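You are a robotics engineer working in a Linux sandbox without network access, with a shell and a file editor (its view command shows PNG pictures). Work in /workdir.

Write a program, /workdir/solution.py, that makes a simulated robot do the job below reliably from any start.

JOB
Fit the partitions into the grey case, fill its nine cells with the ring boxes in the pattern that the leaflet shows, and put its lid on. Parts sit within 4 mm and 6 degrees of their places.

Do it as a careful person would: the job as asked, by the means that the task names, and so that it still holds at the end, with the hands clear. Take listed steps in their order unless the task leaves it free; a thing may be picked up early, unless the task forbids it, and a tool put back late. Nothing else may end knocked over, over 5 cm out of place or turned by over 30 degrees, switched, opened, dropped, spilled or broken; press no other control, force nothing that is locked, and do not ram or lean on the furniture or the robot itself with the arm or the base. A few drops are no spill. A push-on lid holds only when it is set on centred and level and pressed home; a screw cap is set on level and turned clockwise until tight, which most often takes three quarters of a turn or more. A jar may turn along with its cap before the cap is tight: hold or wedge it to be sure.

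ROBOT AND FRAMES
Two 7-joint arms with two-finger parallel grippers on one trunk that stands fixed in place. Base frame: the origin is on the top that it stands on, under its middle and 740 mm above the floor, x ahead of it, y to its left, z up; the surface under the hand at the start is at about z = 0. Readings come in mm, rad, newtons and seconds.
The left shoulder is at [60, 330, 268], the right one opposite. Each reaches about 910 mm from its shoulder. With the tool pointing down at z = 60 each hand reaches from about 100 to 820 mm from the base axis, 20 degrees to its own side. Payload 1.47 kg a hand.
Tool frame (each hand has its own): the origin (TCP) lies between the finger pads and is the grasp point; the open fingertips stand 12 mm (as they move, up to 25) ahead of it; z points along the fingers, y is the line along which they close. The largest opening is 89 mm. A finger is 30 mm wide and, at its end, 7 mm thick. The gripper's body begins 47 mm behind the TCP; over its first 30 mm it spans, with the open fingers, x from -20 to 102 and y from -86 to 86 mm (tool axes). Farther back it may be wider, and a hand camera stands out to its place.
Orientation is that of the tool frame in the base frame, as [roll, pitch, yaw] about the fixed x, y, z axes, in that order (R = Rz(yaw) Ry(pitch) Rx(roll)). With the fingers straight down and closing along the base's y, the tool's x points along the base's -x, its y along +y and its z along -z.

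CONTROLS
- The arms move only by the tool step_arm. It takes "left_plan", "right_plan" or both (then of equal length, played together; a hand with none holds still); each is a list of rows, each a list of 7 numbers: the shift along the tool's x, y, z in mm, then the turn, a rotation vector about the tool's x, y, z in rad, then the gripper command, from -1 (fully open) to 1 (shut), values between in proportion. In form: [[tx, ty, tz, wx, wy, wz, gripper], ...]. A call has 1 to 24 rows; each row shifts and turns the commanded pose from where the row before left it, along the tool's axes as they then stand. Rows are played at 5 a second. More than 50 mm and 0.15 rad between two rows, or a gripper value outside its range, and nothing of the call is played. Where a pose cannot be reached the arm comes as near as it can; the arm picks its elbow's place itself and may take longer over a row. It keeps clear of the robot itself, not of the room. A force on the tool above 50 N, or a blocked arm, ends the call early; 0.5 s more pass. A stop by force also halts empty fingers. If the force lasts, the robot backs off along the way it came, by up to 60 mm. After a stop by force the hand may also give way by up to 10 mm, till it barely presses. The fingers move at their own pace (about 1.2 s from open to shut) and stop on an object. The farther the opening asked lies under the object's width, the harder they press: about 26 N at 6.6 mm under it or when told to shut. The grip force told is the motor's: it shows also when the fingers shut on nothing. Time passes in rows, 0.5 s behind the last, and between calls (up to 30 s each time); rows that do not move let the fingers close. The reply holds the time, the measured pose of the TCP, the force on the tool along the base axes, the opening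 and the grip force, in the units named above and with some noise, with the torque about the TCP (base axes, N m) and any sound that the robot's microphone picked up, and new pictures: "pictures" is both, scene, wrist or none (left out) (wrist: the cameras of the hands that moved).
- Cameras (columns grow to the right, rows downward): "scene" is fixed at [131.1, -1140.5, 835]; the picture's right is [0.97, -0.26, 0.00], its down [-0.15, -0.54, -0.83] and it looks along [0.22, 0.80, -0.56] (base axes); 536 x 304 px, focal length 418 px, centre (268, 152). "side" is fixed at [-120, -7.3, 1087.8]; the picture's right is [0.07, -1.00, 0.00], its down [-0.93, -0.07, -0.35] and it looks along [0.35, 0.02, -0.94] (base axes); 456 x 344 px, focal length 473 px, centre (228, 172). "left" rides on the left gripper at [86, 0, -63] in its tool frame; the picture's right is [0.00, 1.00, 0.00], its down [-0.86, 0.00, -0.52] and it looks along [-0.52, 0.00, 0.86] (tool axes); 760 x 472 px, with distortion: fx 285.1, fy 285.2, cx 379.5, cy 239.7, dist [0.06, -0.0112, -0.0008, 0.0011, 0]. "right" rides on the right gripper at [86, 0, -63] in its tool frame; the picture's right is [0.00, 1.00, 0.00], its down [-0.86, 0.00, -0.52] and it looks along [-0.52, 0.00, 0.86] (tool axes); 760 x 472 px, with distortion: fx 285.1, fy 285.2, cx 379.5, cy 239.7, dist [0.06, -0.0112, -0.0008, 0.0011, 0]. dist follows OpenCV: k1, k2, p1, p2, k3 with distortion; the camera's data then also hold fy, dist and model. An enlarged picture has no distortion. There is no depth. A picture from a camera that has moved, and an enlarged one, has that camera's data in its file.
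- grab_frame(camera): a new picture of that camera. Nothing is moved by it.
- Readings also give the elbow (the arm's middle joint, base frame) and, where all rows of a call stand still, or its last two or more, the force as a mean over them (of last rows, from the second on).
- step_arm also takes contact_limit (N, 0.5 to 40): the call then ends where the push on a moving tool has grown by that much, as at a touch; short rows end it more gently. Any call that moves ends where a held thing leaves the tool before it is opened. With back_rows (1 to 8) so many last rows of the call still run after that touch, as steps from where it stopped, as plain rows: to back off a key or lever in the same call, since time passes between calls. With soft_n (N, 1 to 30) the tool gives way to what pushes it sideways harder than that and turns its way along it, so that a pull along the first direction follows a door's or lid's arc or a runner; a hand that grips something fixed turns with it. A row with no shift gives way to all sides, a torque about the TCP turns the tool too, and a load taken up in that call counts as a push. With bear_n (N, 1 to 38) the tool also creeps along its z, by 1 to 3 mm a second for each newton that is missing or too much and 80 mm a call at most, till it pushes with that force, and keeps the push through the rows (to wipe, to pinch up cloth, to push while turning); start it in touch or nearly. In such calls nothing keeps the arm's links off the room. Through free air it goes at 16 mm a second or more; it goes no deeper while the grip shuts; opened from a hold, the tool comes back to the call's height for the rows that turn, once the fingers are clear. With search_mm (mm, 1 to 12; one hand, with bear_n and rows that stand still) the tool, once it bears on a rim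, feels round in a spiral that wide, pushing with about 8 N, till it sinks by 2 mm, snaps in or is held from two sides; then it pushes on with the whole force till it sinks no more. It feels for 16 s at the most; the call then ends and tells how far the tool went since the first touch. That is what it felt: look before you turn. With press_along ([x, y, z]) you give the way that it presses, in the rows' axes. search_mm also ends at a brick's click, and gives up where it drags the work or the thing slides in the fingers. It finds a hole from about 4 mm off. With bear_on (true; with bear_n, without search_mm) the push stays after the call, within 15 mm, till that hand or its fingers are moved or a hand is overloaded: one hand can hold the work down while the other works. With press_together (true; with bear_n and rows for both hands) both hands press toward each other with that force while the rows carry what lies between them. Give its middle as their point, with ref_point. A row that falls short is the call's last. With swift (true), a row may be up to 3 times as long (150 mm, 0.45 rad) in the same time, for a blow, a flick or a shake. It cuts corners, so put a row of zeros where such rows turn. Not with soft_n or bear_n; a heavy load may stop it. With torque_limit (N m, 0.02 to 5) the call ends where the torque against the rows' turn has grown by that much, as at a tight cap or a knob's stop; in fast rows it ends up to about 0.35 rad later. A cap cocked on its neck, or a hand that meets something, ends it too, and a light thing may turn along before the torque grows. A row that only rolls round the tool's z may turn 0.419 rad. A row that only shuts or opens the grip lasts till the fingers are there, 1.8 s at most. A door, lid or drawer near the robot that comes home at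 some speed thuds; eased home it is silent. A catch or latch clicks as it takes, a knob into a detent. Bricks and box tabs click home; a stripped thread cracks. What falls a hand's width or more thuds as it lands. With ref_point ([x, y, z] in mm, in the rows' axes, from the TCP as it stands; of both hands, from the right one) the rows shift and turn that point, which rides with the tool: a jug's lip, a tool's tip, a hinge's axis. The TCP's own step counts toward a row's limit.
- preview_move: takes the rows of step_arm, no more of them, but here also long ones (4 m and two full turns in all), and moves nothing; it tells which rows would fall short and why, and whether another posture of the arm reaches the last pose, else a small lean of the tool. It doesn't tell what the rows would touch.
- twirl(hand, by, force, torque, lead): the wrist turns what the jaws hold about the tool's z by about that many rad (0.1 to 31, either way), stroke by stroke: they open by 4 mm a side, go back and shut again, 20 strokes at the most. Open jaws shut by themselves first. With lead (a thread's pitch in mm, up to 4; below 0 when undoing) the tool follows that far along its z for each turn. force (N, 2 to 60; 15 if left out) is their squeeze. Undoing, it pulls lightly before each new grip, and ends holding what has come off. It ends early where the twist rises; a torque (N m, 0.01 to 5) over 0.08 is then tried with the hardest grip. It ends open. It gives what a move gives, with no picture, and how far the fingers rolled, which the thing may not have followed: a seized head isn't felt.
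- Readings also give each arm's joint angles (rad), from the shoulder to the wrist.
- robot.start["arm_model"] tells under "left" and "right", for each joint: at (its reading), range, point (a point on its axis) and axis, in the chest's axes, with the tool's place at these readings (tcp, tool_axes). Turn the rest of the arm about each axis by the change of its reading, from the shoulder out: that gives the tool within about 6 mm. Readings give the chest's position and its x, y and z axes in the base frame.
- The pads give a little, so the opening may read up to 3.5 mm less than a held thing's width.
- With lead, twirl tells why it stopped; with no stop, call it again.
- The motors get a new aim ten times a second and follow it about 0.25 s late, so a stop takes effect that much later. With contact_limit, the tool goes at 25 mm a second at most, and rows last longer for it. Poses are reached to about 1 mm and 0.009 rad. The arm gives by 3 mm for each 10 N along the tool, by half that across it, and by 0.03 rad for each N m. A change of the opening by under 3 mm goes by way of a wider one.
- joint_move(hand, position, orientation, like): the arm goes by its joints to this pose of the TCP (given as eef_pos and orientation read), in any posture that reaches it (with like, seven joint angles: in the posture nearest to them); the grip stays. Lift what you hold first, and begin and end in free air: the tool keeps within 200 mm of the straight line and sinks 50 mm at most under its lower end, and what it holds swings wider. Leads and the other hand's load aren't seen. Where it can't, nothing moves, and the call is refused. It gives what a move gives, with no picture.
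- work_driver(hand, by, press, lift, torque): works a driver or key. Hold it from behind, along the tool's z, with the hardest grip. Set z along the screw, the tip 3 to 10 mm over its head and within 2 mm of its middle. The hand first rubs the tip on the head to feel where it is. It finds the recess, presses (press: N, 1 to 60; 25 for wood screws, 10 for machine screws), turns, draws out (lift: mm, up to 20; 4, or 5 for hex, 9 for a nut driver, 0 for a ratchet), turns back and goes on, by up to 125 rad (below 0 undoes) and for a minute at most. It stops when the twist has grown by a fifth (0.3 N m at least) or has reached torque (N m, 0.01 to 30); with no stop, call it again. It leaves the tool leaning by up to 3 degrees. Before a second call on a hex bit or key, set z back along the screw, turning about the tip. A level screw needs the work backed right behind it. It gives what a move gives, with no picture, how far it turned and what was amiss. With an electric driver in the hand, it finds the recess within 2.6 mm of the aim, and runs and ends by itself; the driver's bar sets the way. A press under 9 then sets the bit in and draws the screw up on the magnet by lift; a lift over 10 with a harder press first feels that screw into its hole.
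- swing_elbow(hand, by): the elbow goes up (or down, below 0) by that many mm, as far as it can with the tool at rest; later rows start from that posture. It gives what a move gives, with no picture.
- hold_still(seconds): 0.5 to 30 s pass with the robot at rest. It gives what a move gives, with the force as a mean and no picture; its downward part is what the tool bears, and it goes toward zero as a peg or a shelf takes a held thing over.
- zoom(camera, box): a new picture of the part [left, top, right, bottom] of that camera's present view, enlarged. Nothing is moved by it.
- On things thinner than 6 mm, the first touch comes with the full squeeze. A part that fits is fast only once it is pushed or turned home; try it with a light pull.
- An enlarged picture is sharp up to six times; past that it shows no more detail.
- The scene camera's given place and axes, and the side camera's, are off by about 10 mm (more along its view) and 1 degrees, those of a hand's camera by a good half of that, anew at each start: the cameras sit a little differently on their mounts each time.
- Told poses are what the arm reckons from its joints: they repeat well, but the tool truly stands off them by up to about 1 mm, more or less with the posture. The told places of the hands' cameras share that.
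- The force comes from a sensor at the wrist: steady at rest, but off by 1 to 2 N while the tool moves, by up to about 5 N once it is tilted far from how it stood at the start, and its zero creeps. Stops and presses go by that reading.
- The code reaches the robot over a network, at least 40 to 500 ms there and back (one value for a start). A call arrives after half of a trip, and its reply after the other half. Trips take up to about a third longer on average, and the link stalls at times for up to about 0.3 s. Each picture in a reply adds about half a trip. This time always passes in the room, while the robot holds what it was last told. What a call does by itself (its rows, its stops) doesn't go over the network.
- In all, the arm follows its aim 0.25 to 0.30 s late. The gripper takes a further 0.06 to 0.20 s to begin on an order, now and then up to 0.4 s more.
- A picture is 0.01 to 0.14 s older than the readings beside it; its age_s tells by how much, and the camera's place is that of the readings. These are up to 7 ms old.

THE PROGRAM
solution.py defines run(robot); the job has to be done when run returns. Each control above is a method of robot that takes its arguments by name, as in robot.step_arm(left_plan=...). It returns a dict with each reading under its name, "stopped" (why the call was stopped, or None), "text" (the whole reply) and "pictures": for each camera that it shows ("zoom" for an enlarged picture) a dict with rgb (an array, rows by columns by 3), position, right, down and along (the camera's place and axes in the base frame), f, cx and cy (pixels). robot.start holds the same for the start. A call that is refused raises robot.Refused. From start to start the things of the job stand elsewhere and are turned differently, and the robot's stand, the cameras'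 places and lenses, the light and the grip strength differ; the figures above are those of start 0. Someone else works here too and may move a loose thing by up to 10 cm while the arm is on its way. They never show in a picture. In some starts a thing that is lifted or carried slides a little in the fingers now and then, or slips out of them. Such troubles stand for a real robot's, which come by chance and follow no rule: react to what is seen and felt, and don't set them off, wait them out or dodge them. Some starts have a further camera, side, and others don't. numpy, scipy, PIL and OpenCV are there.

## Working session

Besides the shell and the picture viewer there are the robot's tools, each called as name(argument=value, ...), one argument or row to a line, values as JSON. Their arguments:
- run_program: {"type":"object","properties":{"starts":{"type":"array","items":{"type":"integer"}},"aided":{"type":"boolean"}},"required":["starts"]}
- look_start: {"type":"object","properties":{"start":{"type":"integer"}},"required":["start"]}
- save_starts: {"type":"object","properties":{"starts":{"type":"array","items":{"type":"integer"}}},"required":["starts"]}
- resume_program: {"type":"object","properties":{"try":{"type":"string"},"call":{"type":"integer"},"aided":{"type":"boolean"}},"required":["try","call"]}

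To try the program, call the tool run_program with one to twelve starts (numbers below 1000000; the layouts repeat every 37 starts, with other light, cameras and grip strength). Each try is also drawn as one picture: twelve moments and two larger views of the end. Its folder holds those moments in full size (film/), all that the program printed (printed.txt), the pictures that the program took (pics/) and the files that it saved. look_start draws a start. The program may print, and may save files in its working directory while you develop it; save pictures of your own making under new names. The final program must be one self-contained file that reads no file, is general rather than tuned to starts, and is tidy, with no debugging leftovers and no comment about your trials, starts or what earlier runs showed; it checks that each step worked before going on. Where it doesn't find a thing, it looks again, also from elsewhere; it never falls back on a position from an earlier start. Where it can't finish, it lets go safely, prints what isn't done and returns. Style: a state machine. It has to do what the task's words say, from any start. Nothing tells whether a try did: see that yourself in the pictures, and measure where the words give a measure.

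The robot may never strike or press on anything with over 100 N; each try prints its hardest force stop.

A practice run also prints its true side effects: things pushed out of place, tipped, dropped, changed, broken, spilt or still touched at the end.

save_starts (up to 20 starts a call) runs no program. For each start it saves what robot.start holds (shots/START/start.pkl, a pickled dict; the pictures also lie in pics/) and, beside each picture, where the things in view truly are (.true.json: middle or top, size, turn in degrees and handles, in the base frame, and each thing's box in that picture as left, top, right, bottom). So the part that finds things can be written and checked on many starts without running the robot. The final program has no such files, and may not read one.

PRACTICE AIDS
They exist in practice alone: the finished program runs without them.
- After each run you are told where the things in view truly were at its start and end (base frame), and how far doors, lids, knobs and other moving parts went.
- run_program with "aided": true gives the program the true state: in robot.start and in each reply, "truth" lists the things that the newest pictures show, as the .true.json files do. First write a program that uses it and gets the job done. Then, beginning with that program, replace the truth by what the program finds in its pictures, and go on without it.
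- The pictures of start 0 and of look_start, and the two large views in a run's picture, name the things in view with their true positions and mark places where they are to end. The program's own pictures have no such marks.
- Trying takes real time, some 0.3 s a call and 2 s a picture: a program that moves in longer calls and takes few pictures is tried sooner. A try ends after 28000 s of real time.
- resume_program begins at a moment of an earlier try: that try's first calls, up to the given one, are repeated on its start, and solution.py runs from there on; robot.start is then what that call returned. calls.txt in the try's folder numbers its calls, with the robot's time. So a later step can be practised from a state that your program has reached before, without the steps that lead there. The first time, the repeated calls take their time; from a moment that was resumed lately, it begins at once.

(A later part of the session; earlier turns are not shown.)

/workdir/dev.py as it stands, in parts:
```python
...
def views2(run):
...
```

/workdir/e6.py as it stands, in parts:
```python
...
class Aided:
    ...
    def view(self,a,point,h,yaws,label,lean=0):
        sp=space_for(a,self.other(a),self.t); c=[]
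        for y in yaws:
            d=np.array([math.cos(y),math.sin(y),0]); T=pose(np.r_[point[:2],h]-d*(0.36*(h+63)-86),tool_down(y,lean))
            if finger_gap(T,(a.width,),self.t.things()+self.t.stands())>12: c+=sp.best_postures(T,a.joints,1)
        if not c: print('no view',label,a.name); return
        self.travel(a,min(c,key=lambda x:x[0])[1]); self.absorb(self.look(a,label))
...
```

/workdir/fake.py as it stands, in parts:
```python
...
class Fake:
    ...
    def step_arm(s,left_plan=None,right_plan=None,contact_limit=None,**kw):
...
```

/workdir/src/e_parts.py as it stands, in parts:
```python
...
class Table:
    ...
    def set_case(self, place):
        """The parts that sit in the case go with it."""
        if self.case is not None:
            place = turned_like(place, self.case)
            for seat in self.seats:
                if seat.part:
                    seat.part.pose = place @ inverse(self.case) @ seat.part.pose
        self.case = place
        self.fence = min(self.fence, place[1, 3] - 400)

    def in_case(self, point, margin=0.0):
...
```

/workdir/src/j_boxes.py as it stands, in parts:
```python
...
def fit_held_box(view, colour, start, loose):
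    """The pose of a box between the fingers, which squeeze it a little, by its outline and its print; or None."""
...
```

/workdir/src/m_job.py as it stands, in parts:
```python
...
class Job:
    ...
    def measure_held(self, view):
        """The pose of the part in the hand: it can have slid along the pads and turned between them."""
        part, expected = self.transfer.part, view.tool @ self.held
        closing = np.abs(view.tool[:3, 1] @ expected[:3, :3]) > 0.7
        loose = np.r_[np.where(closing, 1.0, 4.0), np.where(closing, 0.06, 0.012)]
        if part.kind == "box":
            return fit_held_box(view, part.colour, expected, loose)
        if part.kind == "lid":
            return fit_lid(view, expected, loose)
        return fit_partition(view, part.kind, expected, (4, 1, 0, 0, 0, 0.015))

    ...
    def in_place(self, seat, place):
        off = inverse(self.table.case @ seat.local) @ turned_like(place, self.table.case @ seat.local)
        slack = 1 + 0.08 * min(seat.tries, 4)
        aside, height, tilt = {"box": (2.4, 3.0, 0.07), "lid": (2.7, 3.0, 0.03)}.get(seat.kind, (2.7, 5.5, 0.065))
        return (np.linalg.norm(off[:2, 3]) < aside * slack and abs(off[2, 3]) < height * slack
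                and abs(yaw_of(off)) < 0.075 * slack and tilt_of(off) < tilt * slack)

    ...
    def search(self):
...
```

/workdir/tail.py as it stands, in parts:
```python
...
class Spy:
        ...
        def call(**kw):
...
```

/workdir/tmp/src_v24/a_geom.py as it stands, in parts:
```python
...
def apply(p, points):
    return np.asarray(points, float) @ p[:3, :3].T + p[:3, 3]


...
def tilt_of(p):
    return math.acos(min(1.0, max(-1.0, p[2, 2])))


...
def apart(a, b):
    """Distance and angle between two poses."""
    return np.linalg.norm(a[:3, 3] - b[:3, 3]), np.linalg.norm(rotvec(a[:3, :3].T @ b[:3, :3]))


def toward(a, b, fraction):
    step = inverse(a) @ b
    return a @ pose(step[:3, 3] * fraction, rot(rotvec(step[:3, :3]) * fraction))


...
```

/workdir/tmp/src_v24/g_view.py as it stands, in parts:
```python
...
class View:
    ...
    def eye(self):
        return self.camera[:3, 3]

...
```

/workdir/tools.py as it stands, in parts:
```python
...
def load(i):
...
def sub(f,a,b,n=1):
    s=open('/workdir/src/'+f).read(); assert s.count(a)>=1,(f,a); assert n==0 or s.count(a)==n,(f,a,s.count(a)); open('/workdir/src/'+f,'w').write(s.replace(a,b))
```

run_program(
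  starts=[481233,37015,200300,564210],
  aided=true,
)

```text
start 481233: the program ran to its end; ended at 502 s after 295 calls; force stops 0; side effects: none; picture: runs/063_start481233/film.png
truly, at the start (base frame, mm): long partition middle [229.0, -315.0, 17.0], turned -90.0 degrees; short partition middle [297.0, -315.0, 17.0], turned -90.0 degrees; long partition middle [263.0, -315.0, 17.0], turned -90.0 degrees; short partition middle [331.0, -315.0, 17.0], turned -90.0 degrees; red ring box middle [150.0, 155.0, 20.0], turned -176.0 degrees; green ring box middle [195.0, 64.0, 20.0], turned -72.0 degrees; blue ring box middle [457.0, 319.0, 20.0], turned 113.0 degrees; cream ring box middle [305.0, 339.0, 20.0], turned 132.0 degrees; yellow ring box middle [294.0, 181.0, 20.0], turned 58.0 degrees; cream ring box middle [425.0, 175.0, 20.0], turned 78.0 degrees; blue ring box middle [203.0, 315.0, 20.0], turned 16.0 degrees; green ring box middle [153.0, -27.0, 20.0], turned -55.0 degrees; red ring box middle [273.0, 98.0, 20.0], turned 145.0 degrees; window lid middle [510.0, -353.0, 24.0], turned -149.0 degrees; case leaflet middle [625.0, 16.0, 133.0], turned -88.0 degrees; trade case middle [365.0, -60.0, 13.0], turned -90.0 degrees
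truly, at the end (base frame, mm): long partition middle [337.0, -60.0, 14.0], turned -90.0 degrees; short partition middle [364.0, -25.0, 14.0], turned 0.0 degrees; long partition middle [393.0, -59.0, 14.0], turned -90.0 degrees; short partition middle [364.0, -93.0, 14.0], turned 0.0 degrees; red ring box middle [307.0, 8.0, 23.0], turned 90.0 degrees; green ring box middle [421.0, -59.0, 23.0], turned -90.0 degrees; blue ring box middle [421.0, 10.0, 23.0], turned 90.0 degrees; cream ring box middle [365.0, -127.0, 23.0], turned 90.0 degrees; yellow ring box middle [365.0, -58.0, 23.0], turned 90.0 degrees; cream ring box middle [363.0, 9.0, 23.0], turned 90.0 degrees; blue ring box middle [308.0, -127.0, 23.0], turned -90.0 degrees; green ring box middle [308.0, -60.0, 23.0], turned -90.0 degrees; red ring box middle [422.0, -126.0, 23.0], turned 90.0 degrees; window lid middle [364.0, -58.0, 41.0], turned -90.0 degrees
verify: the cream ring box does not sit right
reach: the red ring box is no longer between the fingers
approach: the red ring box is not where it was
reach: the fingers did not get down to the blue ring box
The case is packed and its lid is on.
END t 502 calls 295 pics 74 cpu 36 box offs [2.3 0.9 2.3 1.7 1.8 0.9 1.5 0.6 0.6]

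start 37015: the program ran to its end; ended at 637 s after 359 calls; force stops 0; side effects: none; picture: runs/063_start37015/film.png
truly, at the start (base frame, mm): long partition middle [229.0, -265.0, 17.0], turned -90.0 degrees; short partition middle [297.0, -265.0, 17.0], turned -90.0 degrees; long partition middle [263.0, -265.0, 17.0], turned -90.0 degrees; short partition middle [331.0, -265.0, 17.0], turned -90.0 degrees; red ring box middle [297.0, 287.0, 20.0], turned -67.0 degrees; green ring box middle [356.0, 387.0, 20.0], turned 173.0 degrees; blue ring box middle [83.0, -53.0, 20.0], turned -80.0 degrees; cream ring box middle [175.0, 59.0, 20.0], turned -60.0 degrees; yellow ring box middle [389.0, 313.0, 20.0], turned 108.0 degrees; cream ring box middle [262.0, 185.0, 20.0], turned 141.0 degrees; blue ring box middle [388.0, 222.0, 20.0], turned 164.0 degrees; green ring box middle [74.0, 123.0, 20.0], turned -123.0 degrees; red ring box middle [546.0, 354.0, 20.0], turned 32.0 degrees; window lid middle [569.0, -304.0, 24.0], turned -57.0 degrees; case leaflet middle [622.0, 73.0, 133.0], turned -91.0 degrees; trade case middle [365.0, -10.0, 13.0], turned -90.0 degrees
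truly, at the end (base frame, mm): long partition middle [337.0, -11.0, 14.0], turned -90.0 degrees; short partition middle [365.0, 23.0, 14.0], turned 0.0 degrees; long partition middle [393.0, -10.0, 14.0], turned -90.0 degrees; short partition middle [364.0, -45.0, 14.0], turned 0.0 degrees; red ring box middle [421.0, -78.0, 23.0], turned -90.0 degrees; green ring box middle [423.0, -12.0, 23.0], turned 90.0 degrees; blue ring box middle [310.0, -81.0, 23.0], turned -90.0 degrees; cream ring box middle [366.0, 57.0, 23.0], turned -90.0 degrees; yellow ring box middle [365.0, -11.0, 23.0], turned 90.0 degrees; cream ring box middle [366.0, -79.0, 23.0], turned 90.0 degrees; blue ring box middle [423.0, 58.0, 23.0], turned 90.0 degrees; green ring box middle [310.0, -9.0, 23.0], turned -90.0 degrees; red ring box middle [306.0, 58.0, 23.0], turned -90.0 degrees; window lid middle [366.0, -9.0, 41.0], turned -90.0 degrees
verify: the blue ring box does not sit right
verify: the green ring box does not sit right
reach: the yellow ring box is no longer between the fingers
approach: the yellow ring box is not where it was
verify: the yellow ring box does not sit right
verify: the red ring box does not sit right
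reach: the fingers did not get down to the yellow ring box
The case is packed and its lid is on.
END t 636 calls 359 pics 88 cpu 43 box offs [2.4 2.6 0.8 1.3 0.4 1.3 2.8 2.2 2.6]

start 200300: the program ran to its end; ended at 540 s after 293 calls; force stops 0; side effects: none; picture: runs/063_start200300/film.png
truly, at the start (base frame, mm): long partition middle [229.0, -315.0, 17.0], turned -90.0 degrees; short partition middle [297.0, -315.0, 17.0], turned -90.0 degrees; long partition middle [263.0, -315.0, 17.0], turned -90.0 degrees; short partition middle [331.0, -315.0, 17.0], turned -90.0 degrees; red ring box middle [206.0, 288.0, 20.0], turned -146.0 degrees; green ring box middle [266.0, 140.0, 20.0], turned 173.0 degrees; blue ring box middle [172.0, -202.0, 20.0], turned -44.0 degrees; cream ring box middle [177.0, 142.0, 20.0], turned -41.0 degrees; yellow ring box middle [371.0, 176.0, 20.0], turned 166.0 degrees; cream ring box middle [225.0, 394.0, 20.0], turned 139.0 degrees; blue ring box middle [226.0, 3.0, 20.0], turned -80.0 degrees; green ring box middle [489.0, -29.0, 20.0], turned -82.0 degrees; red ring box middle [330.0, 407.0, 20.0], turned 35.0 degrees; window lid middle [587.0, -382.0, 24.0], turned -171.0 degrees; trade case middle [365.0, -60.0, 13.0], turned -90.0 degrees; case leaflet middle [624.0, 20.0, 133.0], turned -90.0 degrees
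truly, at the end (base frame, mm): long partition middle [337.0, -60.0, 14.0], turned -90.0 degrees; short partition middle [365.0, -26.0, 14.0], turned 0.0 degrees; long partition middle [393.0, -60.0, 14.0], turned -90.0 degrees; short partition middle [365.0, -95.0, 14.0], turned 0.0 degrees; red ring box middle [310.0, 7.0, 23.0], turned -90.0 degrees; green ring box middle [421.0, -60.0, 23.0], turned 90.0 degrees; blue ring box middle [310.0, -130.0, 23.0], turned -90.0 degrees; cream ring box middle [366.0, 9.0, 23.0], turned -90.0 degrees; yellow ring box middle [366.0, -61.0, 23.0], turned 90.0 degrees; cream ring box middle [367.0, -127.0, 23.0], turned -90.0 degrees; blue ring box middle [421.0, 8.0, 23.0], turned -90.0 degrees; green ring box middle [308.0, -60.0, 23.0], turned -90.0 degrees; red ring box middle [422.0, -130.0, 23.0], turned -90.0 degrees; window lid middle [366.0, -59.0, 41.0], turned -90.0 degrees
The case is packed and its lid is on.
END t 540 calls 293 pics 72 cpu 35 box offs [0.2 0.2 2.  1.6 1.2 2.  2.  1.  2. ]

start 564210: the program ran to its end; ended at 471 s after 251 calls; force stops 0; side effects: none; picture: runs/063_start564210/film.png
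truly, at the start (base frame, mm): long partition middle [229.0, -315.0, 17.0], turned -90.0 degrees; short partition middle [297.0, -315.0, 17.0], turned -90.0 degrees; long partition middle [263.0, -315.0, 17.0], turned -90.0 degrees; short partition middle [331.0, -315.0, 17.0], turned -90.0 degrees; red ring box middle [281.0, 425.0, 20.0], turned 163.0 degrees; green ring box middle [460.0, 236.0, 20.0], turned -138.0 degrees; blue ring box middle [216.0, 113.0, 20.0], turned -23.0 degrees; cream ring box middle [265.0, 317.0, 20.0], turned -60.0 degrees; yellow ring box middle [365.0, 137.0, 20.0], turned -133.0 degrees; cream ring box middle [204.0, -81.0, 20.0], turned -142.0 degrees; blue ring box middle [472.0, 101.0, 20.0], turned -37.0 degrees; green ring box middle [110.0, 79.0, 20.0], turned 33.0 degrees; red ring box middle [406.0, 359.0, 20.0], turned 30.0 degrees; window lid middle [534.0, -371.0, 24.0], turned -169.0 degrees; trade case middle [365.0, -60.0, 13.0], turned -90.0 degrees; case leaflet middle [626.0, 18.0, 133.0], turned -90.0 degrees
truly, at the end (base frame, mm): long partition middle [337.0, -60.0, 14.0], turned -90.0 degrees; short partition middle [365.0, -25.0, 14.0], turned 0.0 degrees; long partition middle [394.0, -60.0, 14.0], turned -90.0 degrees; short partition middle [365.0, -94.0, 14.0], turned -1.0 degrees; red ring box middle [309.0, 8.0, 23.0], turned 90.0 degrees; green ring box middle [423.0, -61.0, 23.0], turned -90.0 degrees; blue ring box middle [309.0, -128.0, 23.0], turned -90.0 degrees; cream ring box middle [366.0, -129.0, 23.0], turned -90.0 degrees; yellow ring box middle [367.0, -61.0, 23.0], turned -90.0 degrees; cream ring box middle [366.0, 9.0, 23.0], turned -90.0 degrees; blue ring box middle [423.0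, 7.0, 23.0], turned -90.0 degrees; green ring box middle [310.0, -61.0, 23.0], turned -90.0 degrees; red ring box middle [422.0, -129.0, 23.0], turned -90.0 degrees; window lid middle [366.0, -59.0, 41.0], turned -90.0 degrees
The case is packed and its lid is on.
END t 471 calls 251 pics 62 cpu 31 box offs [2.2 2.2 1.5 1.1 2.2 1.5 0.4 1.5 0.4]
```

```bash
cd /workdir; r=063_start37015; awk '/-> .*box/{p=1} p' runs/$r/log.txt | grep -E "\-> |held:|lowered|in_place|measure|case ok|stopped|^[a-z]" | sed 's/stopped in row \([0-9]*\).*tool got/row \1/' | sed -E 's/ +/ /g' | cut -c1-165 > tmp/$r.txt; grep -B9 -A9 "^verify\|^reach: the fing" tmp/$r.txt | grep -v "case ok" | head -90; echo; tail -24 tmp/$r.txt
```

```text
 -> blue ring box at (56, 68) in the case: left cost 2.3 from [388.6 222.8 20. ] yaw 164.6 tilt 0.0 grasp [ 0. 0. 27.6] w 54.0 open 70.0 tilt 0
 measure blue ring box: [388.5 222.1 20. ] yaw 164.6 tilt 0.0 err [0.5 0.1 0. ] yaw 0.6
 held: [420.7 56. 74.5] yaw 90.3 tilt 0.8 err [-1.3 0. -1.5] yaw 0.3 vs expected [-0.1 1.7 -0.7] yaw 0.2 tilt 0.9
 #115 stopped step_arm: row 16 pos [421.5 57.6 51.6] F [-0.2 0.7 1.4] w 52.8
 lowered: gap -0.6 F [-0.2 0.7 1.4] T [ 0. 5. -3.]
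 measure blue ring box: [423.9 56.8 23. ] yaw 89.8 tilt 0.0 err [ 0.9 -0.2 0. ] yaw -0.2
 in_place False: [-0.4 -2.6 0. ] yaw -0.2 tilt 0.0
verify: the blue ring box does not sit right
 in_place False: [-0.4 -2.6 0. ] yaw -0.2 tilt 0.0
 -> blue ring box at (56, 68) in the case: left cost 2.3 from [423.9 56.8 23. ] yaw 89.8 tilt 0.0 grasp [ 0. 0. 27.6] w 54.0 open 70.0 tilt 0
 measure blue ring box: [424.1 56.6 23. ] yaw 89.8 tilt 0.0 err [ 1.1 -0.4 0. ] yaw -0.2
 held: [419.3 56.2 74.1] yaw 90.1 tilt 1.0 err [-0.7 -0.8 -0.9] yaw 0.1 vs expected [-0.1 3. -0.6] yaw 0.2 tilt 0.9
 #129 stopped step_arm: row 16 pos [423.3 57.4 52.1] F [-0.3 0.3 1.5] w 52.8
 lowered: gap -0.1 F [-0.3 0.3 1.5] T [-4. 2. -2.]
 measure blue ring box: [423.4 56.8 23. ] yaw 89.8 tilt 0.0 err [ 0.4 -0.2 0. ] yaw -0.2
--
 -> green ring box at (56, 0) in the case: left cost 1.5 from [356.1 387. 20. ] yaw 172.9 tilt 0.0 grasp [ 0. 0. 29.5] w 40.0 open 56.0 tilt 0
 measure green ring box: [356.7 386.4 20. ] yaw 172.9 tilt 0.0 err [ 0.7 -0.6 0. ] yaw -0.1
 held: [421.6 -9.1 74.1] yaw 89.8 tilt 0.6 err [ 0.6 0.9 -0.9] yaw -0.2 vs expected [ 2.6 0.3 -0.4] yaw -0.2 tilt 0.8
 #144 stopped step_arm: row 16 pos [421.4 -13.5 53.2] F [-0.4 0.3 1.6] w 39.2
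 lowered: gap -0.2 F [-0.4 0.3 1.6] T [ 5. 3. -2.]
 measure green ring box: [421.6 -13.5 23. ] yaw 90.1 tilt 0.0 err [ 0.6 -0.5 0. ] yaw 0.1
 in_place False: [-2.7 -0.6 0. ] yaw 0.0 tilt 0.0
verify: the green ring box does not sit right
 in_place False: [-2.7 -0.6 0. ] yaw 0.0 tilt 0.0
 -> green ring box at (56, 0) in the case: left cost 1.9 from [421.6 -13.5 23. ] yaw 90.1 tilt 0.0 grasp [ 0. 0. 29.5] w 40.0 open 56.0 tilt 0
 measure green ring box: [421.7 -13.2 23. ] yaw 90.0 tilt 0.0 err [ 0.7 -0.2 0. ] yaw 0.0
 held: [421.4 -9.1 74.4] yaw 89.8 tilt 0.3 err [ 0.4 0.9 -0.6] yaw -0.2 vs expected [ 1.9 0.2 -0.4] yaw -0.3 tilt 0.6
 #158 stopped step_arm: row 16 pos [421.3 -11.3 52.6] F [-0.1 0.6 1.8] w 39.2
 lowered: gap -0.4 F [-0.1 0.6 1.8] T [ 6. 7. -2.]
 measure green ring box: [421.5 -12.1 23. ] yaw 90.1 tilt 0.0 err [ 0.5 -0.1 0. ] yaw 0.1
--
 -> yellow ring box at (0, 0) in the case: left cost 2.2 from [451.9 335.6 20. ] yaw 108.8 tilt 0.0 grasp [-4.4 0. 32.4] w 40.0 open 56.0 tilt 14
 measure yellow ring box: [452.2 335.6 20. ] yaw 109.2 tilt 0.0 err [ 0.2 -0.4 0. ] yaw 0.2
 held: [366.1 -9.6 73.9] yaw 90.1 tilt 0.3 err [ 0.1 0.4 -0.1] yaw 0.1 vs expected [ 2.4 0. -0.4] yaw 0.2 tilt 0.3
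 #212 stopped step_arm: row 16 pos [365.4 -17.4 55.8] F [0. 0.6 1.7] w 39.2
 lowered: gap -0.3 F [0. 0.6 1.7] T [ 0. 8. -3.]
 measure yellow ring box: [366. -13.1 23. ] yaw 89.8 tilt 0.0 err [ 0. -0.1 0. ] yaw -0.2
 in_place False: [-2.7 -0.8 0. ] yaw -0.3 tilt 0.0
verify: the yellow ring box does not sit right
 in_place True: [-2.7 -0.8 0. ] yaw -0.3 tilt 0.0
 -> cream ring box at (0, -68) in the case: left cost 2.1 from [262. 184.8 20. ] yaw 141.2 tilt 0.0 grasp [ 0. 0. 29.5] w 40.0 open 56.0 tilt 0
 measure cream ring box: [261.9 184.9 20. ] yaw 141.0 tilt 0.0 err [-0.1 -0.1 0. ] yaw -0.0
 held: [365.4 -78.4 75.6] yaw 90.3 tilt 0.5 err [ 0.4 -0.4 0.6] yaw 0.3 vs expected [ 0.8 -0.1 0.4] yaw 0.0 tilt 0.4
 #227 stopped step_arm: row 16 pos [365.7 -79.6 53.2] F [0.1 0.7 1.3] w 39.2
 lowered: gap 0.4 F [0.1 0.7 1.3] T [-6. 3. -3.]
 measure cream ring box: [366.1 -79.5 23. ] yaw 90.3 tilt 0.0 err [ 0.1 -0.5 0. ] yaw 0.3
--
 -> red ring box at (-56, 68) in the case: left cost 2.4 from [546.6 354.1 20. ] yaw 32.2 tilt 0.0 grasp [ 0. 0. 27.6] w 54.0 open 70.0 tilt 0
 measure red ring box: [546.6 354.7 20. ] yaw 32.0 tilt 0.0 err [0.6 0.7 0. ] yaw 0.0
 held: [309.3 56.2 74.5] yaw -90.1 tilt 0.7 err [-0.7 -0.8 -0.5] yaw -0.1 vs expected [ 0.1 -1.4 -0.7] yaw -0.1 tilt 0.9
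 #246 stopped step_arm: row 16 pos [310.4 57.1 51.2] F [0.1 0.9 1.5] w 52.8
 lowered: gap -0.4 F [0.1 0.9 1.5] T [ 0. 7. -3.]
 measure red ring box: [312.3 56.1 23. ] yaw -90.1 tilt 0.0 err [ 1.3 -0.9 0. ] yaw -0.1
 in_place False: [-1. -2.8 0. ] yaw -0.1 tilt 0.0
verify: the red ring box does not sit right
 in_place False: [-1. -2.8 0. ] yaw -0.1 tilt 0.0
 -> red ring box at (-56, 68) in the case: left cost 2.7 from [312.3 56.1 23. ] yaw -90.1 tilt 0.0 grasp [ 0. 0. 27.6] w 54.0 open 70.0 tilt 0
 measure red ring box: [312.1 56.8 23. ] yaw -89.9 tilt 0.0 err [ 1.1 -0.2 0. ] yaw 0.1
 held: [309.2 57.8 75.5] yaw -89.9 tilt 0.5 err [ 1.2 -0.2 -0.5] yaw 0.1 vs expected [0. 0.3 0.2] yaw 0.1 tilt 0.5
 #260 stopped step_arm: row 16 pos [306.7 57.4 51.2] F [-0.4 0.4 1.4] w 52.8
 lowered: gap 0.1 F [-0.4 0.4 1.4] T [ 2. 0. -1.]
 measure red ring box: [306.6 57.4 23. ] yaw -89.9 tilt 0.0 err [0.6 0.4 0. ] yaw 0.1
--
 #311 stopped step_arm: row 16 pos [421. -78.4 61.7] F [-0.2 0. 1.1] w 39.2
 lowered: gap 0.1 F [-0.2 0. 1.1] T [-2. 5. 2.]
 measure red ring box: [422.3 -78.7 23. ] yaw 90.2 tilt 0.0 err [ 1.3 -0.7 0. ] yaw 0.2
 in_place True: [ 0.3 -0.1 0. ] yaw 0.2 tilt 0.0
 in_place True: [-2.3 -0.5 0. ] yaw 0.2 tilt 0.0
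 in_place False: [-1.3 -5.5 0. ] yaw -0.3 tilt 0.0
 -> yellow ring box at (0, 0) in the case: right cost 4.2 from [371.7 -12.2 23. ] yaw 89.6 tilt 0.0 grasp [ 0. 0. 37.8] w 40.0 open 48.0 tilt 0
 measure yellow ring box: [371.4 -13. 23. ] yaw 89.7 tilt 0.0 err [ 1.4 -0. 0. ] yaw -0.3
reach: the fingers did not get down to the yellow ring box
 in_place False: [-2.1 -5.2 0. ] yaw -0.2 tilt 0.0
 -> yellow ring box at (0, 0) in the case: right cost 4.2 from [371.4 -13. 23. ] yaw 89.7 tilt 0.0 grasp [ 0. 0. 37.8] w 40.0 open 48.0 tilt 0
 measure yellow ring box: [371.4 -12.7 23. ] yaw 89.7 tilt 0.0 err [1.4 0.3 0. ] yaw -0.3
 held: [366.6 -10.3 74.5] yaw 90.2 tilt 0.3 err [ 1.6 -0.3 -0.5] yaw 0.2 vs expected [ 0.8 -0.2 -0.5] yaw 0.2 tilt 0.3
 #330 stopped step_arm: row 16 pos [365.1 -10.8 61.3] F [-0.2 -0.2 1.4] w 39.2
 lowered: gap -0.2 F [-0.2 -0.2 1.4] T [-3. 3. 2.]
 measure yellow ring box: [366.5 -11.1 23. ] yaw 89.9 tilt 0.0 err [ 1.5 -0.1 0. ] yaw -0.1

 measure green ring box: [424.5 -12. 23. ] yaw 89.5 tilt 0.0 err [1.5 0. 0. ] yaw -0.5
 in_place True: [-1.5 -2.5 0. ] yaw -0.4 tilt 0.0
 measure red ring box: [422.1 -78.6 23. ] yaw 90.1 tilt 0.0 err [ 1.1 -0.6 0. ] yaw 0.1
 in_place True: [-0.1 -0.1 0. ] yaw 0.2 tilt 0.0
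 measure cream ring box: [367.8 57.2 23. ] yaw 89.6 tilt 0.0 err [1.8 0.2 0. ] yaw -0.4
 in_place True: [-0.4 -1.7 0. ] yaw -0.3 tilt 0.0
 measure yellow ring box: [366.3 -11.1 23. ] yaw 90.1 tilt 0.0 err [ 1.3 -0.1 0. ] yaw 0.1
 in_place True: [-0.7 -0.2 0. ] yaw 0.2 tilt 0.0
 measure cream ring box: [367.6 -79.2 23. ] yaw 90.2 tilt 0.0 err [ 1.6 -0.2 0. ] yaw 0.2
 in_place True: [-0.8 -1.6 0. ] yaw 0.2 tilt 0.0
 measure red ring box: [307.7 57.4 23. ] yaw -89.9 tilt 0.0 err [1.7 0.4 0. ] yaw 0.1
 in_place True: [-0.2 2.5 0. ] yaw 0.1 tilt 0.0
 measure green ring box: [311.2 -8.9 23. ] yaw 90.1 tilt 0.0 err [1.2 0.1 0. ] yaw 0.1
 in_place True: [ 1.5 -1.2 0. ] yaw 0.2 tilt 0.0
 measure blue ring box: [310.8 -80.9 23. ] yaw 89.9 tilt 0.0 err [0.8 0.1 0. ] yaw -0.1
 in_place True: [-2.5 -0.9 0. ] yaw -0.0 tilt 0.0
 measure lid: [ 570.7 -304.2 14. ] yaw 122.9 tilt 0.0 err [ 1.7 -0.2 0. ] yaw -0.1
 measure lid: [ 570.6 -304.3 14. ] yaw 122.9 tilt 0.0 err [ 1.6 -0.3 0. ] yaw -0.1
 held: [367.1 -10.8 65.9] yaw 90.1 tilt 0.4 err [ 1.1 -0.8 0.9] yaw 0.1 vs expected [ 0.4 -0. 0.9] yaw 0.1 tilt 0.3
 #355 stopped step_arm: row 14 pos [365.8 -10.1 72.4] F [0.4 0.3 0.3] w 22.0
 lowered: gap 0.6 F [0.4 0.3 0.3] T [1. 1. 0.]
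 measure lid: [366.9 -10. 32. ] yaw 90.1 tilt 0.3 err [ 0.9 -1. 1. ] yaw 0.1
 in_place True: [ 0.4 -0.9 1. ] yaw 0.2 tilt 0.3
 -> lid at (0, 0) in the case: right cost 1.2 from [366.9 -10. 32. ] yaw 90.1 tilt 0.3 grasp [ 0. 0. 41.5] w 22.0 open 40.0 tilt 0
```

```bash
cd /workdir && cat > t_land.py <<'E'
from t_held5 import *
import re
def vec(s): return np.array([float(x) for x in s.split()])
def job4(run):
    try: L=views2(run)
    except Exception: return []
    txt=open(f'runs/{run}/log.txt').read(); res=[]
    for i,r in enumerate(L[:-1]):
        n=L[i+1]
        if not(r and n and r.get('state')=='line_up' and n['state']=='verify' and r['part'][0]=='box' and r['truth'] and L[i-1]['state']!='line_up'): continue
        m=re.search(rf"pic {i} call.*?\n.*?held: \[([^\]]*)\] yaw \S+ tilt (\S+).*?stopped step_arm.*?pos \[([^\]]*)\].*?pic {i+1} call.*?measure [^\[]*\[([^\]]*)\]",txt,re.S)
        if not m: continue
        colour=r['part'][1]; exp=r['tool']@r['held']; held=vec(m[1]); stop=vec(m[3]); meas=vec(m[4])
        def tr(T,p):
            ts=[x for x in T if x['name'].startswith(colour+' ring') and np.linalg.norm(np.array(x['centre'])-p)<20]
            return np.array(ts[0]['centre']) if ts else None
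        t0,t1=tr(r['truth'],held),tr(n['truth'],meas)
        parts=[x['centre'][:2] for x in n['truth'] if 'partition' in x['name']]
        cs=[x['centre'][:2] for x in n['truth'] if x['name']=='trade case']
        if t0 is None or t1 is None or not cs or float(m[2])>2.5: continue
        case=n['case']; c=np.array(cs[0]); ij=np.round((t1[:2]-c)/[56,68]); goal=apply(case,np.r_[ij*[56,68],0])[:2]
        X=r['tool'][:2,:2]/np.linalg.norm(r['tool'][:2,:2],axis=0)
        box_at_stop=(held+stop-r['tool'][:3,3])[:2]
        d=dict(land=t1[:2]-c-ij*[56,68],held=(held-t0)[:2],exp=(exp[:3,3]-t0)[:2],case=goal-c-ij*[56,68],track=box_at_stop-goal,
               rest=t1[:2]-(t0+stop-r['tool'][:3,3])[:2],meas=(meas-t1)[:2],measoff=meas[:2]-goal)
        res.append((run,r['arm'],{k:v for k,v in d.items()},X))
    return res
if __name__=='__main__':
    runs=[os.path.basename(d) for d in sorted(glob.glob('runs/0[2-6]*')) if os.path.exists(d+'/log2.pkl') and os.path.basename(d)[:3] in '025 038 040 042 050 062 063'.split()]
    Q=sum(map(job4,runs),[]); pickle.dump(Q,open('tmp/land.pkl','wb')); print(len(Q))
    for frame in ('base','tool'):
        D={k:np.array([q[2][k]@(q[3] if frame=='tool' else np.eye(2)) for q in Q]) for k in Q[0][2]}
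        print(frame)
        for k,v in D.items(): print(' ',k,'mean',v.mean(0),'sd',v.std(0))
    rms=lambda v:(np.sqrt((v**2).mean(0)),np.sort(np.linalg.norm(v,axis=1))[-4:])
    for w in (0,.25,.5,.75,1): print(w,rms(D['land']+w*(D['held']-D['exp'])),'notrack',rms(D['land']-D['track']+w*(D['held']-D['exp'])))
    print('verify error',rms(D['measoff']-D['land']))
E
python t_land.py
```

```text
398
base
  land mean [-0.19 -0.26] sd [1.05 1.33]
  held mean [-0.1  -0.08] sd [0.82 0.94]
  exp mean [ 0.08 -0.1 ] sd [0.88 1.22]
  case mean [-0.27 -0.32] sd [0.74 0.89]
  track mean [0.03 0.06] sd [0.41 0.46]
  rest mean [-0.05 -0.08] sd [0.95 0.92]
  meas mean [ 0.   -0.16] sd [0.78 0.79]
  measoff mean [ 0.09 -0.1 ] sd [0.91 1.18]
tool
  land mean [0.32 0.08] sd [1.35 1.02]
  held mean [-0.15  0.12] sd [0.96 0.78]
  exp mean [0.09 0.05] sd [1.26 0.83]
  case mean [0.29 0.16] sd [0.91 0.77]
  track mean [-0.13 -0.02] sd [0.47 0.37]
  rest mean [0.   0.06] sd [0.96 0.91]
  meas mean [0.27 0.05] sd [0.78 0.75]
  measoff mean [ 0.3  -0.02] sd [1.19 0.85]
0 (array([1.39, 1.02]), array([4.12, 4.12, 4.47, 4.47])) notrack (array([1.45, 1.04]), array([3.76, 4.17, 4.81, 5.24]))
0.25 (array([1.2 , 0.94]), array([3.15, 3.58, 3.88, 4.33])) notrack (array([1.25, 0.97]), array([3.59, 3.92, 4.01, 4.34]))
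0.5 (array([1.06, 0.88]), array([2.92, 3.02, 3.29, 4.55])) notrack (array([1.1 , 0.91]), array([3.  , 3.21, 3.45, 4.1 ]))
0.75 (array([0.99, 0.86]), array([2.79, 2.94, 2.95, 4.78])) notrack (array([1.01, 0.89]), array([2.73, 2.82, 2.85, 4.29]))
1 (array([1.  , 0.87]), array([2.8 , 2.88, 3.26, 5.01])) notrack (array([1. , 0.9]), array([2.88, 2.97, 3.15, 4.49]))
verify error (array([0.73, 0.58]), array([2.08, 2.15, 2.62, 5.55]))
```

```bash
cd /workdir && grep -n "def toward" -A6 src/a_geom.py; cat > t_land2.py <<'E'
from dev import *
R=pickle.load(open('tmp/held5.pkl','rb'))
d=np.array([apart(r['fits']['E'][0],r['exp']) for r in R if abs(math.degrees(tilt_of(r['exp']))-r['t']['tilt'])<3])
print(np.percentile(d[:,0],[50,75,90,95,99,100]),np.percentile(d[:,1],[50,75,90,95,99,100])*57)
print('z err exp',np.sort([r['exp'][2,3]-r['t']['centre'][2] for r in R])[[0,1,2,3,-4,-3,-2,-1]])
Q=pickle.load(open('tmp/land.pkl','rb'))
D={k:np.array([q[2][k] for q in Q]) for k in Q[0][2]}
diff=D['held']-D['exp']; n=np.linalg.norm(diff,axis=1)
for lo,hi in ((0,1),(1,2),(2,3),(3,4),(4,9)):
    m=(n>=lo)&(n<hi); print(lo,hi,m.sum(),[round(float(np.sqrt(((D['land'][m]+w*diff[m])**2).sum(1).mean())),2) for w in (0,.25,.5,.75,1)] if m.any() else '')
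e=np.linalg.norm(D['land']+.75*diff,axis=1)
for i in np.argsort(e)[-4:]: print(Q[i][:2],{k:v.round(1).tolist() for k,v in Q[i][2].items()})
E
python t_land2.py
```

```text
88:def toward(a, b, fraction):
89-    step = inverse(a) @ b
90-    return a @ pose(step[:3, 3] * fraction, rot(rotvec(step[:3, :3]) * fraction))
91-
92-
93-def turned_like(place, other):
94-    """Every part looks the same after half a turn: of its two poses, the one that is nearer to the other pose."""
[ 1.26  1.67  2.09  2.56  6.35 11.58] [0.47 0.65 0.82 0.98 1.26 1.79]
z err exp [-2.48 -2.   -2.   -1.68  6.87  7.67  8.66 10.47]
0 1 169 [1.46, 1.39, 1.33, 1.3, 1.29]
1 2 191 [1.78, 1.56, 1.4, 1.33, 1.35]
2 3 34 [2.2, 1.74, 1.4, 1.25, 1.37]
3 4 3 [3.42, 2.65, 1.94, 1.37, 1.16]
4 9 1 [4.12, 3.15, 2.23, 1.48, 1.23]
('025_start196', 'right') {'land': [-1.0, 3.0], 'held': [-0.3, 0.1], 'exp': [-0.4, 0.6], 'case': [-0.4, 0.5], 'track': [0.1, 1.0], 'rest': [-1.0, 1.6], 'meas': [0.3, -0.4], 'measoff': [-0.3, 2.1]}
('042_start12', 'left') {'land': [-2.0, 0.0], 'held': [0.2, 0.5], 'exp': [1.4, -0.0], 'case': [-1.0, 0.1], 'track': [-0.1, -0.1], 'rest': [-0.7, 0.5], 'meas': [-0.5, 0.1], 'measoff': [-1.5, -0.0]}
('063_start37015', 'left') {'land': [-3.0, -1.0], 'held': [1.2, -0.2], 'exp': [0.9, -0.2], 'case': [0.2, -0.6], 'track': [-1.6, 0.2], 'rest': [-0.5, -0.8], 'meas': [0.6, 0.4], 'measoff': [-2.6, 0.0]}
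('040_start19', 'right') {'land': [1.0, 4.0], 'held': [0.0, -0.8], 'exp': [0.6, -1.8], 'case': [1.3, 4.2], 'track': [-0.7, 0.6], 'rest': [0.4, -1.6], 'meas': [0.0, -1.2], 'measoff': [-0.3, -1.4]}
```

```bash
cd /workdir && grep -E "case ok|END|^[a-z]" runs/040_start19/log.txt | cut -c1-110 | awk 'NR%1==0' | head -50; python - <<'E'
import pickle,numpy as np
Q=pickle.load(open('/workdir/tmp/land.pkl','rb'))
c=np.array([np.linalg.norm(q[2]['case']) for q in Q]); 
for i in np.argsort(c)[-8:]: print(Q[i][:2],Q[i][2]['case'].round(1),Q[i][2]['land'])
E
```

```text
    case ok True moved [ 0.5 -1. ] 0.02 err [-0.8 -1.8] 0.15
    case ok True moved [-0.4  0.3] 0.00 err [-1.2 -1.4] 0.15
    case ok True moved [0.2 1.7] -0.00 err [-1.   0.2] 0.15
    case ok True moved [ 0.4 -1.3] 0.10 err [-0.5 -1.1] 0.25
    case ok True moved [ 0.6 -0.1] 0.02 err [ 0.1 -1.2] 0.27
    case ok True moved [-1.1 -0.2] -0.13 err [-0.  -1.3] 0.14
    case ok True moved [ 0.5 -0.1] -0.01 err [ 0.4 -1.4] 0.13
    case ok True moved [-0.4  0. ] 0.06 err [-1.  -1.4] 0.19
    case ok True moved [ 0.2 -0.9] -0.02 err [-0.8 -2.2] 0.16
    case ok True moved [-0.2  0.1] -0.03 err [-1.  -2.2] 0.13
    case ok True moved [-0.   0.3] 0.07 err [-1.  -1.8] 0.20
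    case ok True moved [-0.  -0.2] -0.04 err [-1.1 -2.1] 0.16
    case ok True moved [-0.3 -0. ] 0.06 err [-1.4 -2.1] 0.22
    case ok True moved [-0.2  0. ] -0.05 err [-1.5 -2.1] 0.17
    case ok True moved [1.6 1.2] -0.17 err [ 0.  -0.8] -0.00
    case ok True moved [-0.2  0.1] -0.08 err [-0.2 -0.7] -0.08
    case ok True moved [0.3 2. ] 0.03 err [0.2 1.3] -0.05
    case ok True moved [ 0.1 -0.4] 0.02 err [0.3 0.9] -0.04
    case ok True moved [ 1.7 -0.5] -0.52 err [2.  0.4] -0.55
    case ok True moved [-0.2  0.2] -0.01 err [1.8 0.6] -0.56
    case ok True moved [-0.8 -0.2] 0.11 err [1.  0.4] -0.45
    case ok True moved [0.2 3.4] -0.03 err [1.3 3.7] -0.48
    case ok False moved [0. 0.] 0.00 err [1.3 3.7] -0.48
    case ok True moved [-1.1 -3.1] 0.15 err [0.1 0.6] -0.33
    case ok True moved [-1.7 -2.2] 0.51 err [-1.6 -1.6] 0.17
    case ok True moved [ 0.2 -0.1] 0.01 err [-1.4 -1.7] 0.18
    case ok True moved [1.5 2.5] -0.60 err [0.1 0.8] -0.42
    case ok False moved [0. 0.] 0.00 err [0.1 0.8] -0.42
    case ok False moved [0. 0.] 0.00 err [0.1 0.8] -0.42
    case ok False moved [0. 0.] 0.00 err [0.1 0.8] -0.42
    case ok True moved [ 0.3 -0.3] 0.09 err [0.4 0.5] -0.33
    case ok False moved [0. 0.] 0.00 err [0.4 0.5] -0.33
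    case ok False moved [0. 0.] 0.00 err [0.4 0.5] -0.33
    case ok True moved [-0.6 -0.1] -0.30 err [-0.2  0.4] -0.63
    case ok False moved [0. 0.] 0.00 err [-0.2  0.4] -0.63
    case ok True moved [0.8 0.9] -0.01 err [0.6 1.3] -0.64
    case ok False moved [0. 0.] 0.00 err [0.6 1.3] -0.64
    case ok True moved [1.7 0. ] 0.21 err [2.3 1.3] -0.43
    case ok True moved [-2.  -0.3] 0.02 err [0.3 1. ] -0.41
staged_carry: staged
END t 713 calls 347 pics 85 cpu 51 box offs [1.8 0.8 1.9 2.9 1.8 2.3 1.8 1.8 1.8]
('025_start203', 'right') [-0.2 -2.5] [-1. -1.]
('025_start203', 'right') [-0.8 -2.5] [-1. -2.]
('025_start203', 'right') [-0.5 -2.6] [-1. -1.]
('025_start202', 'left') [ 1.6 -2.2] [ 0. -2.]
('042_start35', 'right') [0.2 2.8] [-1.  2.]
('042_start35', 'right') [-0.1  3.2] [-2.  4.]
('025_start190', 'right') [0.4 3.3] [1. 2.]
('040_start19', 'right') [1.3 4.2] [1. 4.]
```

```bash
cd /workdir && cp tmp/src_v24/e_parts.py tmp/src_v24/m_job.py src/ && python - <<'E'
from tools import *
sub('m_job.py','''                        seat.part.pose = place
                        seat.part = seat.part if self.in_place(seat, place) else None
''','''                        seat.part.pose = place
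                        if not self.in_place(seat, place):
                            seat.part, seat.tries = None, seat.tries + 1
''')
sub('m_job.py','''        """The pose of the part in the hand: it can have slid along the pads and turned between them."""
''','''        """The pose of the part in the hand: it can have slid along the pads and turned between them.

        Unless a box has plainly slid, the measure taken before it was grasped counts for more than this close view."""
''')
sub('m_job.py','''            return fit_held_box(view, part.colour, expected, loose)
''','''            place = fit_held_box(view, part.colour, expected, loose)
            steady = place is not None and np.allclose(apart(place, expected), 0, atol=(4.5, 0.04))
            return toward(expected, place, 0.25) if steady else place
''')
E
diff -r tmp/src_v24 src; ./mkdev.sh
```

```text
diff -r tmp/src_v24/j_boxes.py src/j_boxes.py
23d22
<     border = functools.partial(outline, (HALF["box"] - (0.5, 0.5, 0)) * scale, of(colour))
26c25,26
<         return border(eye) + box_print(colour, scale) * int(eye[2] - HALF["box"][2] > 0.2 * np.linalg.norm(eye))
---
>         border = outline((HALF["box"] - (0.5, 0.5, 0)) * scale, of(colour), eye)
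>         return border + box_print(colour, scale) * int(eye[2] - HALF["box"][2] > 0.2 * np.linalg.norm(eye))
28c28
<     fit = Fit([view], model, Fit([view], border, start, loose, (22, 10)).pose, loose, (5, 3, 2))
---
>     fit = Fit([view], model, start, loose, (22, 10, 5, 3, 2))
diff -r tmp/src_v24/m_job.py src/m_job.py
156c156,158
<         """The pose of the part in the hand: it can have slid along the pads and turned between them."""
---
>         """The pose of the part in the hand: it can have slid along the pads and turned between them.
> 
>         Unless a box has plainly slid, the measure taken before it was grasped counts for more than this close view."""
161c163,165
<             return fit_held_box(view, part.colour, expected, loose)
---
>             place = fit_held_box(view, part.colour, expected, loose)
>             steady = place is not None and np.allclose(apart(place, expected), 0, atol=(4.5, 0.04))
>             return toward(expected, place, 0.25) if steady else place
377c381,382
<                         seat.part = seat.part if self.in_place(seat, place) else None
---
>                         if not self.in_place(seat, place):
>                             seat.part, seat.tries = None, seat.tries + 1
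```

run_program(
  starts=[481233,37015,7416,7401],
  aided=true,
)

```text
start 481233: the program ran to its end; ended at 451 s after 254 calls; force stops 0; side effects: none; picture: runs/064_start481233/film.png
truly, at the start (base frame, mm): long partition middle [229.0, -315.0, 17.0], turned -90.0 degrees; short partition middle [297.0, -315.0, 17.0], turned -90.0 degrees; long partition middle [263.0, -315.0, 17.0], turned -90.0 degrees; short partition middle [331.0, -315.0, 17.0], turned -90.0 degrees; red ring box middle [150.0, 155.0, 20.0], turned -176.0 degrees; green ring box middle [195.0, 64.0, 20.0], turned -72.0 degrees; blue ring box middle [457.0, 319.0, 20.0], turned 113.0 degrees; cream ring box middle [305.0, 339.0, 20.0], turned 132.0 degrees; yellow ring box middle [294.0, 181.0, 20.0], turned 58.0 degrees; cream ring box middle [425.0, 175.0, 20.0], turned 78.0 degrees; blue ring box middle [203.0, 315.0, 20.0], turned 16.0 degrees; green ring box middle [153.0, -27.0, 20.0], turned -55.0 degrees; red ring box middle [273.0, 98.0, 20.0], turned 145.0 degrees; window lid middle [510.0, -353.0, 24.0], turned -149.0 degrees; case leaflet middle [625.0, 16.0, 133.0], turned -88.0 degrees; trade case middle [365.0, -60.0, 13.0], turned -90.0 degrees
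truly, at the end (base frame, mm): long partition middle [336.0, -60.0, 14.0], turned -90.0 degrees; short partition middle [364.0, -26.0, 14.0], turned 0.0 degrees; long partition middle [392.0, -59.0, 14.0], turned -90.0 degrees; short partition middle [364.0, -94.0, 14.0], turned 0.0 degrees; red ring box middle [307.0, 7.0, 23.0], turned 90.0 degrees; green ring box middle [308.0, -59.0, 23.0], turned -90.0 degrees; blue ring box middle [420.0, 7.0, 23.0], turned 90.0 degrees; cream ring box middle [365.0, -128.0, 23.0], turned 90.0 degrees; yellow ring box middle [365.0, -60.0, 23.0], turned 90.0 degrees; cream ring box middle [364.0, 8.0, 23.0], turned 90.0 degrees; blue ring box middle [308.0, -128.0, 23.0], turned -90.0 degrees; green ring box middle [421.0, -60.0, 23.0], turned -90.0 degrees; red ring box middle [420.0, -128.0, 23.0], turned 90.0 degrees; window lid middle [364.0, -59.0, 41.0], turned -90.0 degrees
The case is packed and its lid is on.
END t 450 calls 254 pics 64 cpu 36 box offs [1.6 0.2 0.2 1.  0.2 0.2 2.4 0.8 0.2]

start 37015: the program ran to its end; ended at 545 s after 298 calls; force stops 0; side effects: none; picture: runs/064_start37015/film.png
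truly, at the start (base frame, mm): long partition middle [229.0, -265.0, 17.0], turned -90.0 degrees; short partition middle [297.0, -265.0, 17.0], turned -90.0 degrees; long partition middle [263.0, -265.0, 17.0], turned -90.0 degrees; short partition middle [331.0, -265.0, 17.0], turned -90.0 degrees; red ring box middle [297.0, 287.0, 20.0], turned -67.0 degrees; green ring box middle [356.0, 387.0, 20.0], turned 173.0 degrees; blue ring box middle [83.0, -53.0, 20.0], turned -80.0 degrees; cream ring box middle [175.0, 59.0, 20.0], turned -60.0 degrees; yellow ring box middle [389.0, 313.0, 20.0], turned 108.0 degrees; cream ring box middle [262.0, 185.0, 20.0], turned 141.0 degrees; blue ring box middle [388.0, 222.0, 20.0], turned 164.0 degrees; green ring box middle [74.0, 123.0, 20.0], turned -123.0 degrees; red ring box middle [546.0, 354.0, 20.0], turned 32.0 degrees; window lid middle [569.0, -304.0, 24.0], turned -57.0 degrees; case leaflet middle [622.0, 73.0, 133.0], turned -91.0 degrees; trade case middle [365.0, -10.0, 13.0], turned -90.0 degrees
truly, at the end (base frame, mm): long partition middle [338.0, -11.0, 14.0], turned -90.0 degrees; short partition middle [365.0, 23.0, 14.0], turned 0.0 degrees; long partition middle [394.0, -11.0, 14.0], turned -90.0 degrees; short partition middle [366.0, -45.0, 14.0], turned 0.0 degrees; red ring box middle [423.0, -79.0, 23.0], turned -90.0 degrees; green ring box middle [423.0, -11.0, 23.0], turned 90.0 degrees; blue ring box middle [310.0, -79.0, 23.0], turned -90.0 degrees; cream ring box middle [366.0, 58.0, 23.0], turned -90.0 degrees; yellow ring box middle [366.0, -11.0, 23.0], turned 90.0 degrees; cream ring box middle [367.0, -78.0, 23.0], turned 90.0 degrees; blue ring box middle [422.0, 57.0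, 23.0], turned 90.0 degrees; green ring box middle [310.0, -10.0, 23.0], turned -90.0 degrees; red ring box middle [311.0, 57.0, 23.0], turned -90.0 degrees; window lid middle [367.0, -11.0, 41.0], turned -90.0 degrees
reach: the blue ring box is no longer between the fingers
approach: the blue ring box is not where it was
The case is packed and its lid is on.
END t 545 calls 298 pics 73 cpu 41 box offs [0.2 0.2 1.2 0.2 0.2 1.6 1.2 1.  0.2]

start 7416: the program ran to its end; ended at 606 s after 279 calls; force stops 0; side effects: none; picture: runs/064_start7416/film.png
truly, at the start (base frame, mm): long partition middle [179.0, -365.0, 17.0], turned -90.0 degrees; short partition middle [247.0, -365.0, 17.0], turned -90.0 degrees; long partition middle [213.0, -365.0, 17.0], turned -90.0 degrees; short partition middle [281.0, -365.0, 17.0], turned -90.0 degrees; red ring box middle [118.0, 99.0, 20.0], turned -8.0 degrees; green ring box middle [437.0, 303.0, 20.0], turned 65.0 degrees; blue ring box middle [238.0, 343.0, 20.0], turned -35.0 degrees; cream ring box middle [212.0, 47.0, 20.0], turned 4.0 degrees; yellow ring box middle [39.0, 195.0, 20.0], turned 1.0 degrees; cream ring box middle [406.0, 207.0, 20.0], turned 15.0 degrees; blue ring box middle [142.0, -84.0, 20.0], turned 87.0 degrees; green ring box middle [345.0, 80.0, 20.0], turned -13.0 degrees; red ring box middle [425.0, 64.0, 20.0], turned 14.0 degrees; window lid middle [496.0, -436.0, 24.0], turned 173.0 degrees; trade case middle [315.0, -110.0, 13.0], turned -90.0 degrees; case leaflet middle [580.0, -26.0, 133.0], turned -90.0 degrees
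truly, at the end (base frame, mm): long partition middle [287.0, -109.0, 14.0], turned 90.0 degrees; short partition middle [316.0, -143.0, 14.0], turned -180.0 degrees; long partition middle [343.0, -109.0, 14.0], turned 90.0 degrees; short partition middle [315.0, -75.0, 14.0], turned 0.0 degrees; red ring box middle [259.0, -40.0, 23.0], turned -90.0 degrees; green ring box middle [260.0, -109.0, 23.0], turned -90.0 degrees; blue ring box middle [259.0, -177.0, 23.0], turned -90.0 degrees; cream ring box middle [316.0, -176.0, 23.0], turned -90.0 degrees; yellow ring box middle [316.0, -108.0, 23.0], turned 90.0 degrees; cream ring box middle [316.0, -40.0, 23.0], turned -90.0 degrees; blue ring box middle [373.0, -42.0, 23.0], turned 90.0 degrees; green ring box middle [373.0, -110.0, 23.0], turned -90.0 degrees; red ring box middle [371.0, -178.0, 23.0], turned 90.0 degrees; window lid middle [314.0, -109.0, 41.0], turned -90.0 degrees
The case is packed and its lid is on.
END t 606 calls 279 pics 66 cpu 44 box offs [2.2 1.4 1.  1.  1.4 0.  1.  0.  1. ]

start 7401: the program ran to its end; ended at 658 s after 313 calls; force stops 0; side effects: none; picture: runs/064_start7401/film.png
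truly, at the start (base frame, mm): long partition middle [229.0, -315.0, 17.0], turned -90.0 degrees; short partition middle [297.0, -304.0, 17.0], turned -90.0 degrees; long partition middle [263.0, -315.0, 17.0], turned -90.0 degrees; short partition middle [331.0, -315.0, 17.0], turned -90.0 degrees; red ring box middle [251.0, 162.0, 20.0], turned -152.0 degrees; green ring box middle [289.0, 252.0, 20.0], turned -148.0 degrees; blue ring box middle [217.0, -137.0, 20.0], turned -74.0 degrees; cream ring box middle [381.0, 139.0, 20.0], turned 34.0 degrees; yellow ring box middle [158.0, -51.0, 20.0], turned -95.0 degrees; cream ring box middle [162.0, 155.0, 20.0], turned -167.0 degrees; blue ring box middle [461.0, 344.0, 20.0], turned 26.0 degrees; green ring box middle [122.0, 223.0, 20.0], turned 165.0 degrees; red ring box middle [426.0, 264.0, 20.0], turned -80.0 degrees; window lid middle [513.0, -370.0, 24.0], turned 81.0 degrees; case leaflet middle [611.0, 17.0, 133.0], turned -92.0 degrees; trade case middle [365.0, -60.0, 13.0], turned -90.0 degrees
truly, at the end (base frame, mm): long partition middle [337.0, -59.0, 14.0], turned -90.0 degrees; short partition middle [365.0, -25.0, 14.0], turned 0.0 degrees; long partition middle [393.0, -59.0, 14.0], turned -90.0 degrees; short partition middle [365.0, -93.0, 14.0], turned 0.0 degrees; red ring box middle [420.0, -127.0, 23.0], turned 90.0 degrees; green ring box middle [420.0, -58.0, 23.0], turned -90.0 degrees; blue ring box middle [421.0, 8.0, 23.0], turned -90.0 degrees; cream ring box middle [365.0, 9.0, 23.0], turned 90.0 degrees; yellow ring box middle [364.0, -59.0, 23.0], turned -90.0 degrees; cream ring box middle [364.0, -127.0, 23.0], turned 90.0 degrees; blue ring box middle [308.0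, -127.0, 23.0], turned -90.0 degrees; green ring box middle [308.0, -59.0, 23.0], turned -90.0 degrees; red ring box middle [309.0, 8.0, 23.0], turned -90.0 degrees; window lid middle [364.0, -58.0, 41.0], turned 90.0 degrees
reach: the blue ring box is no longer between the fingers
approach: the blue ring box is not where it was
The case is packed and its lid is on.
END t 658 calls 313 pics 76 cpu 43 box offs [1.  1.2 0.8 0.2 0.8 2.  1.2 1.2 1.8]
```

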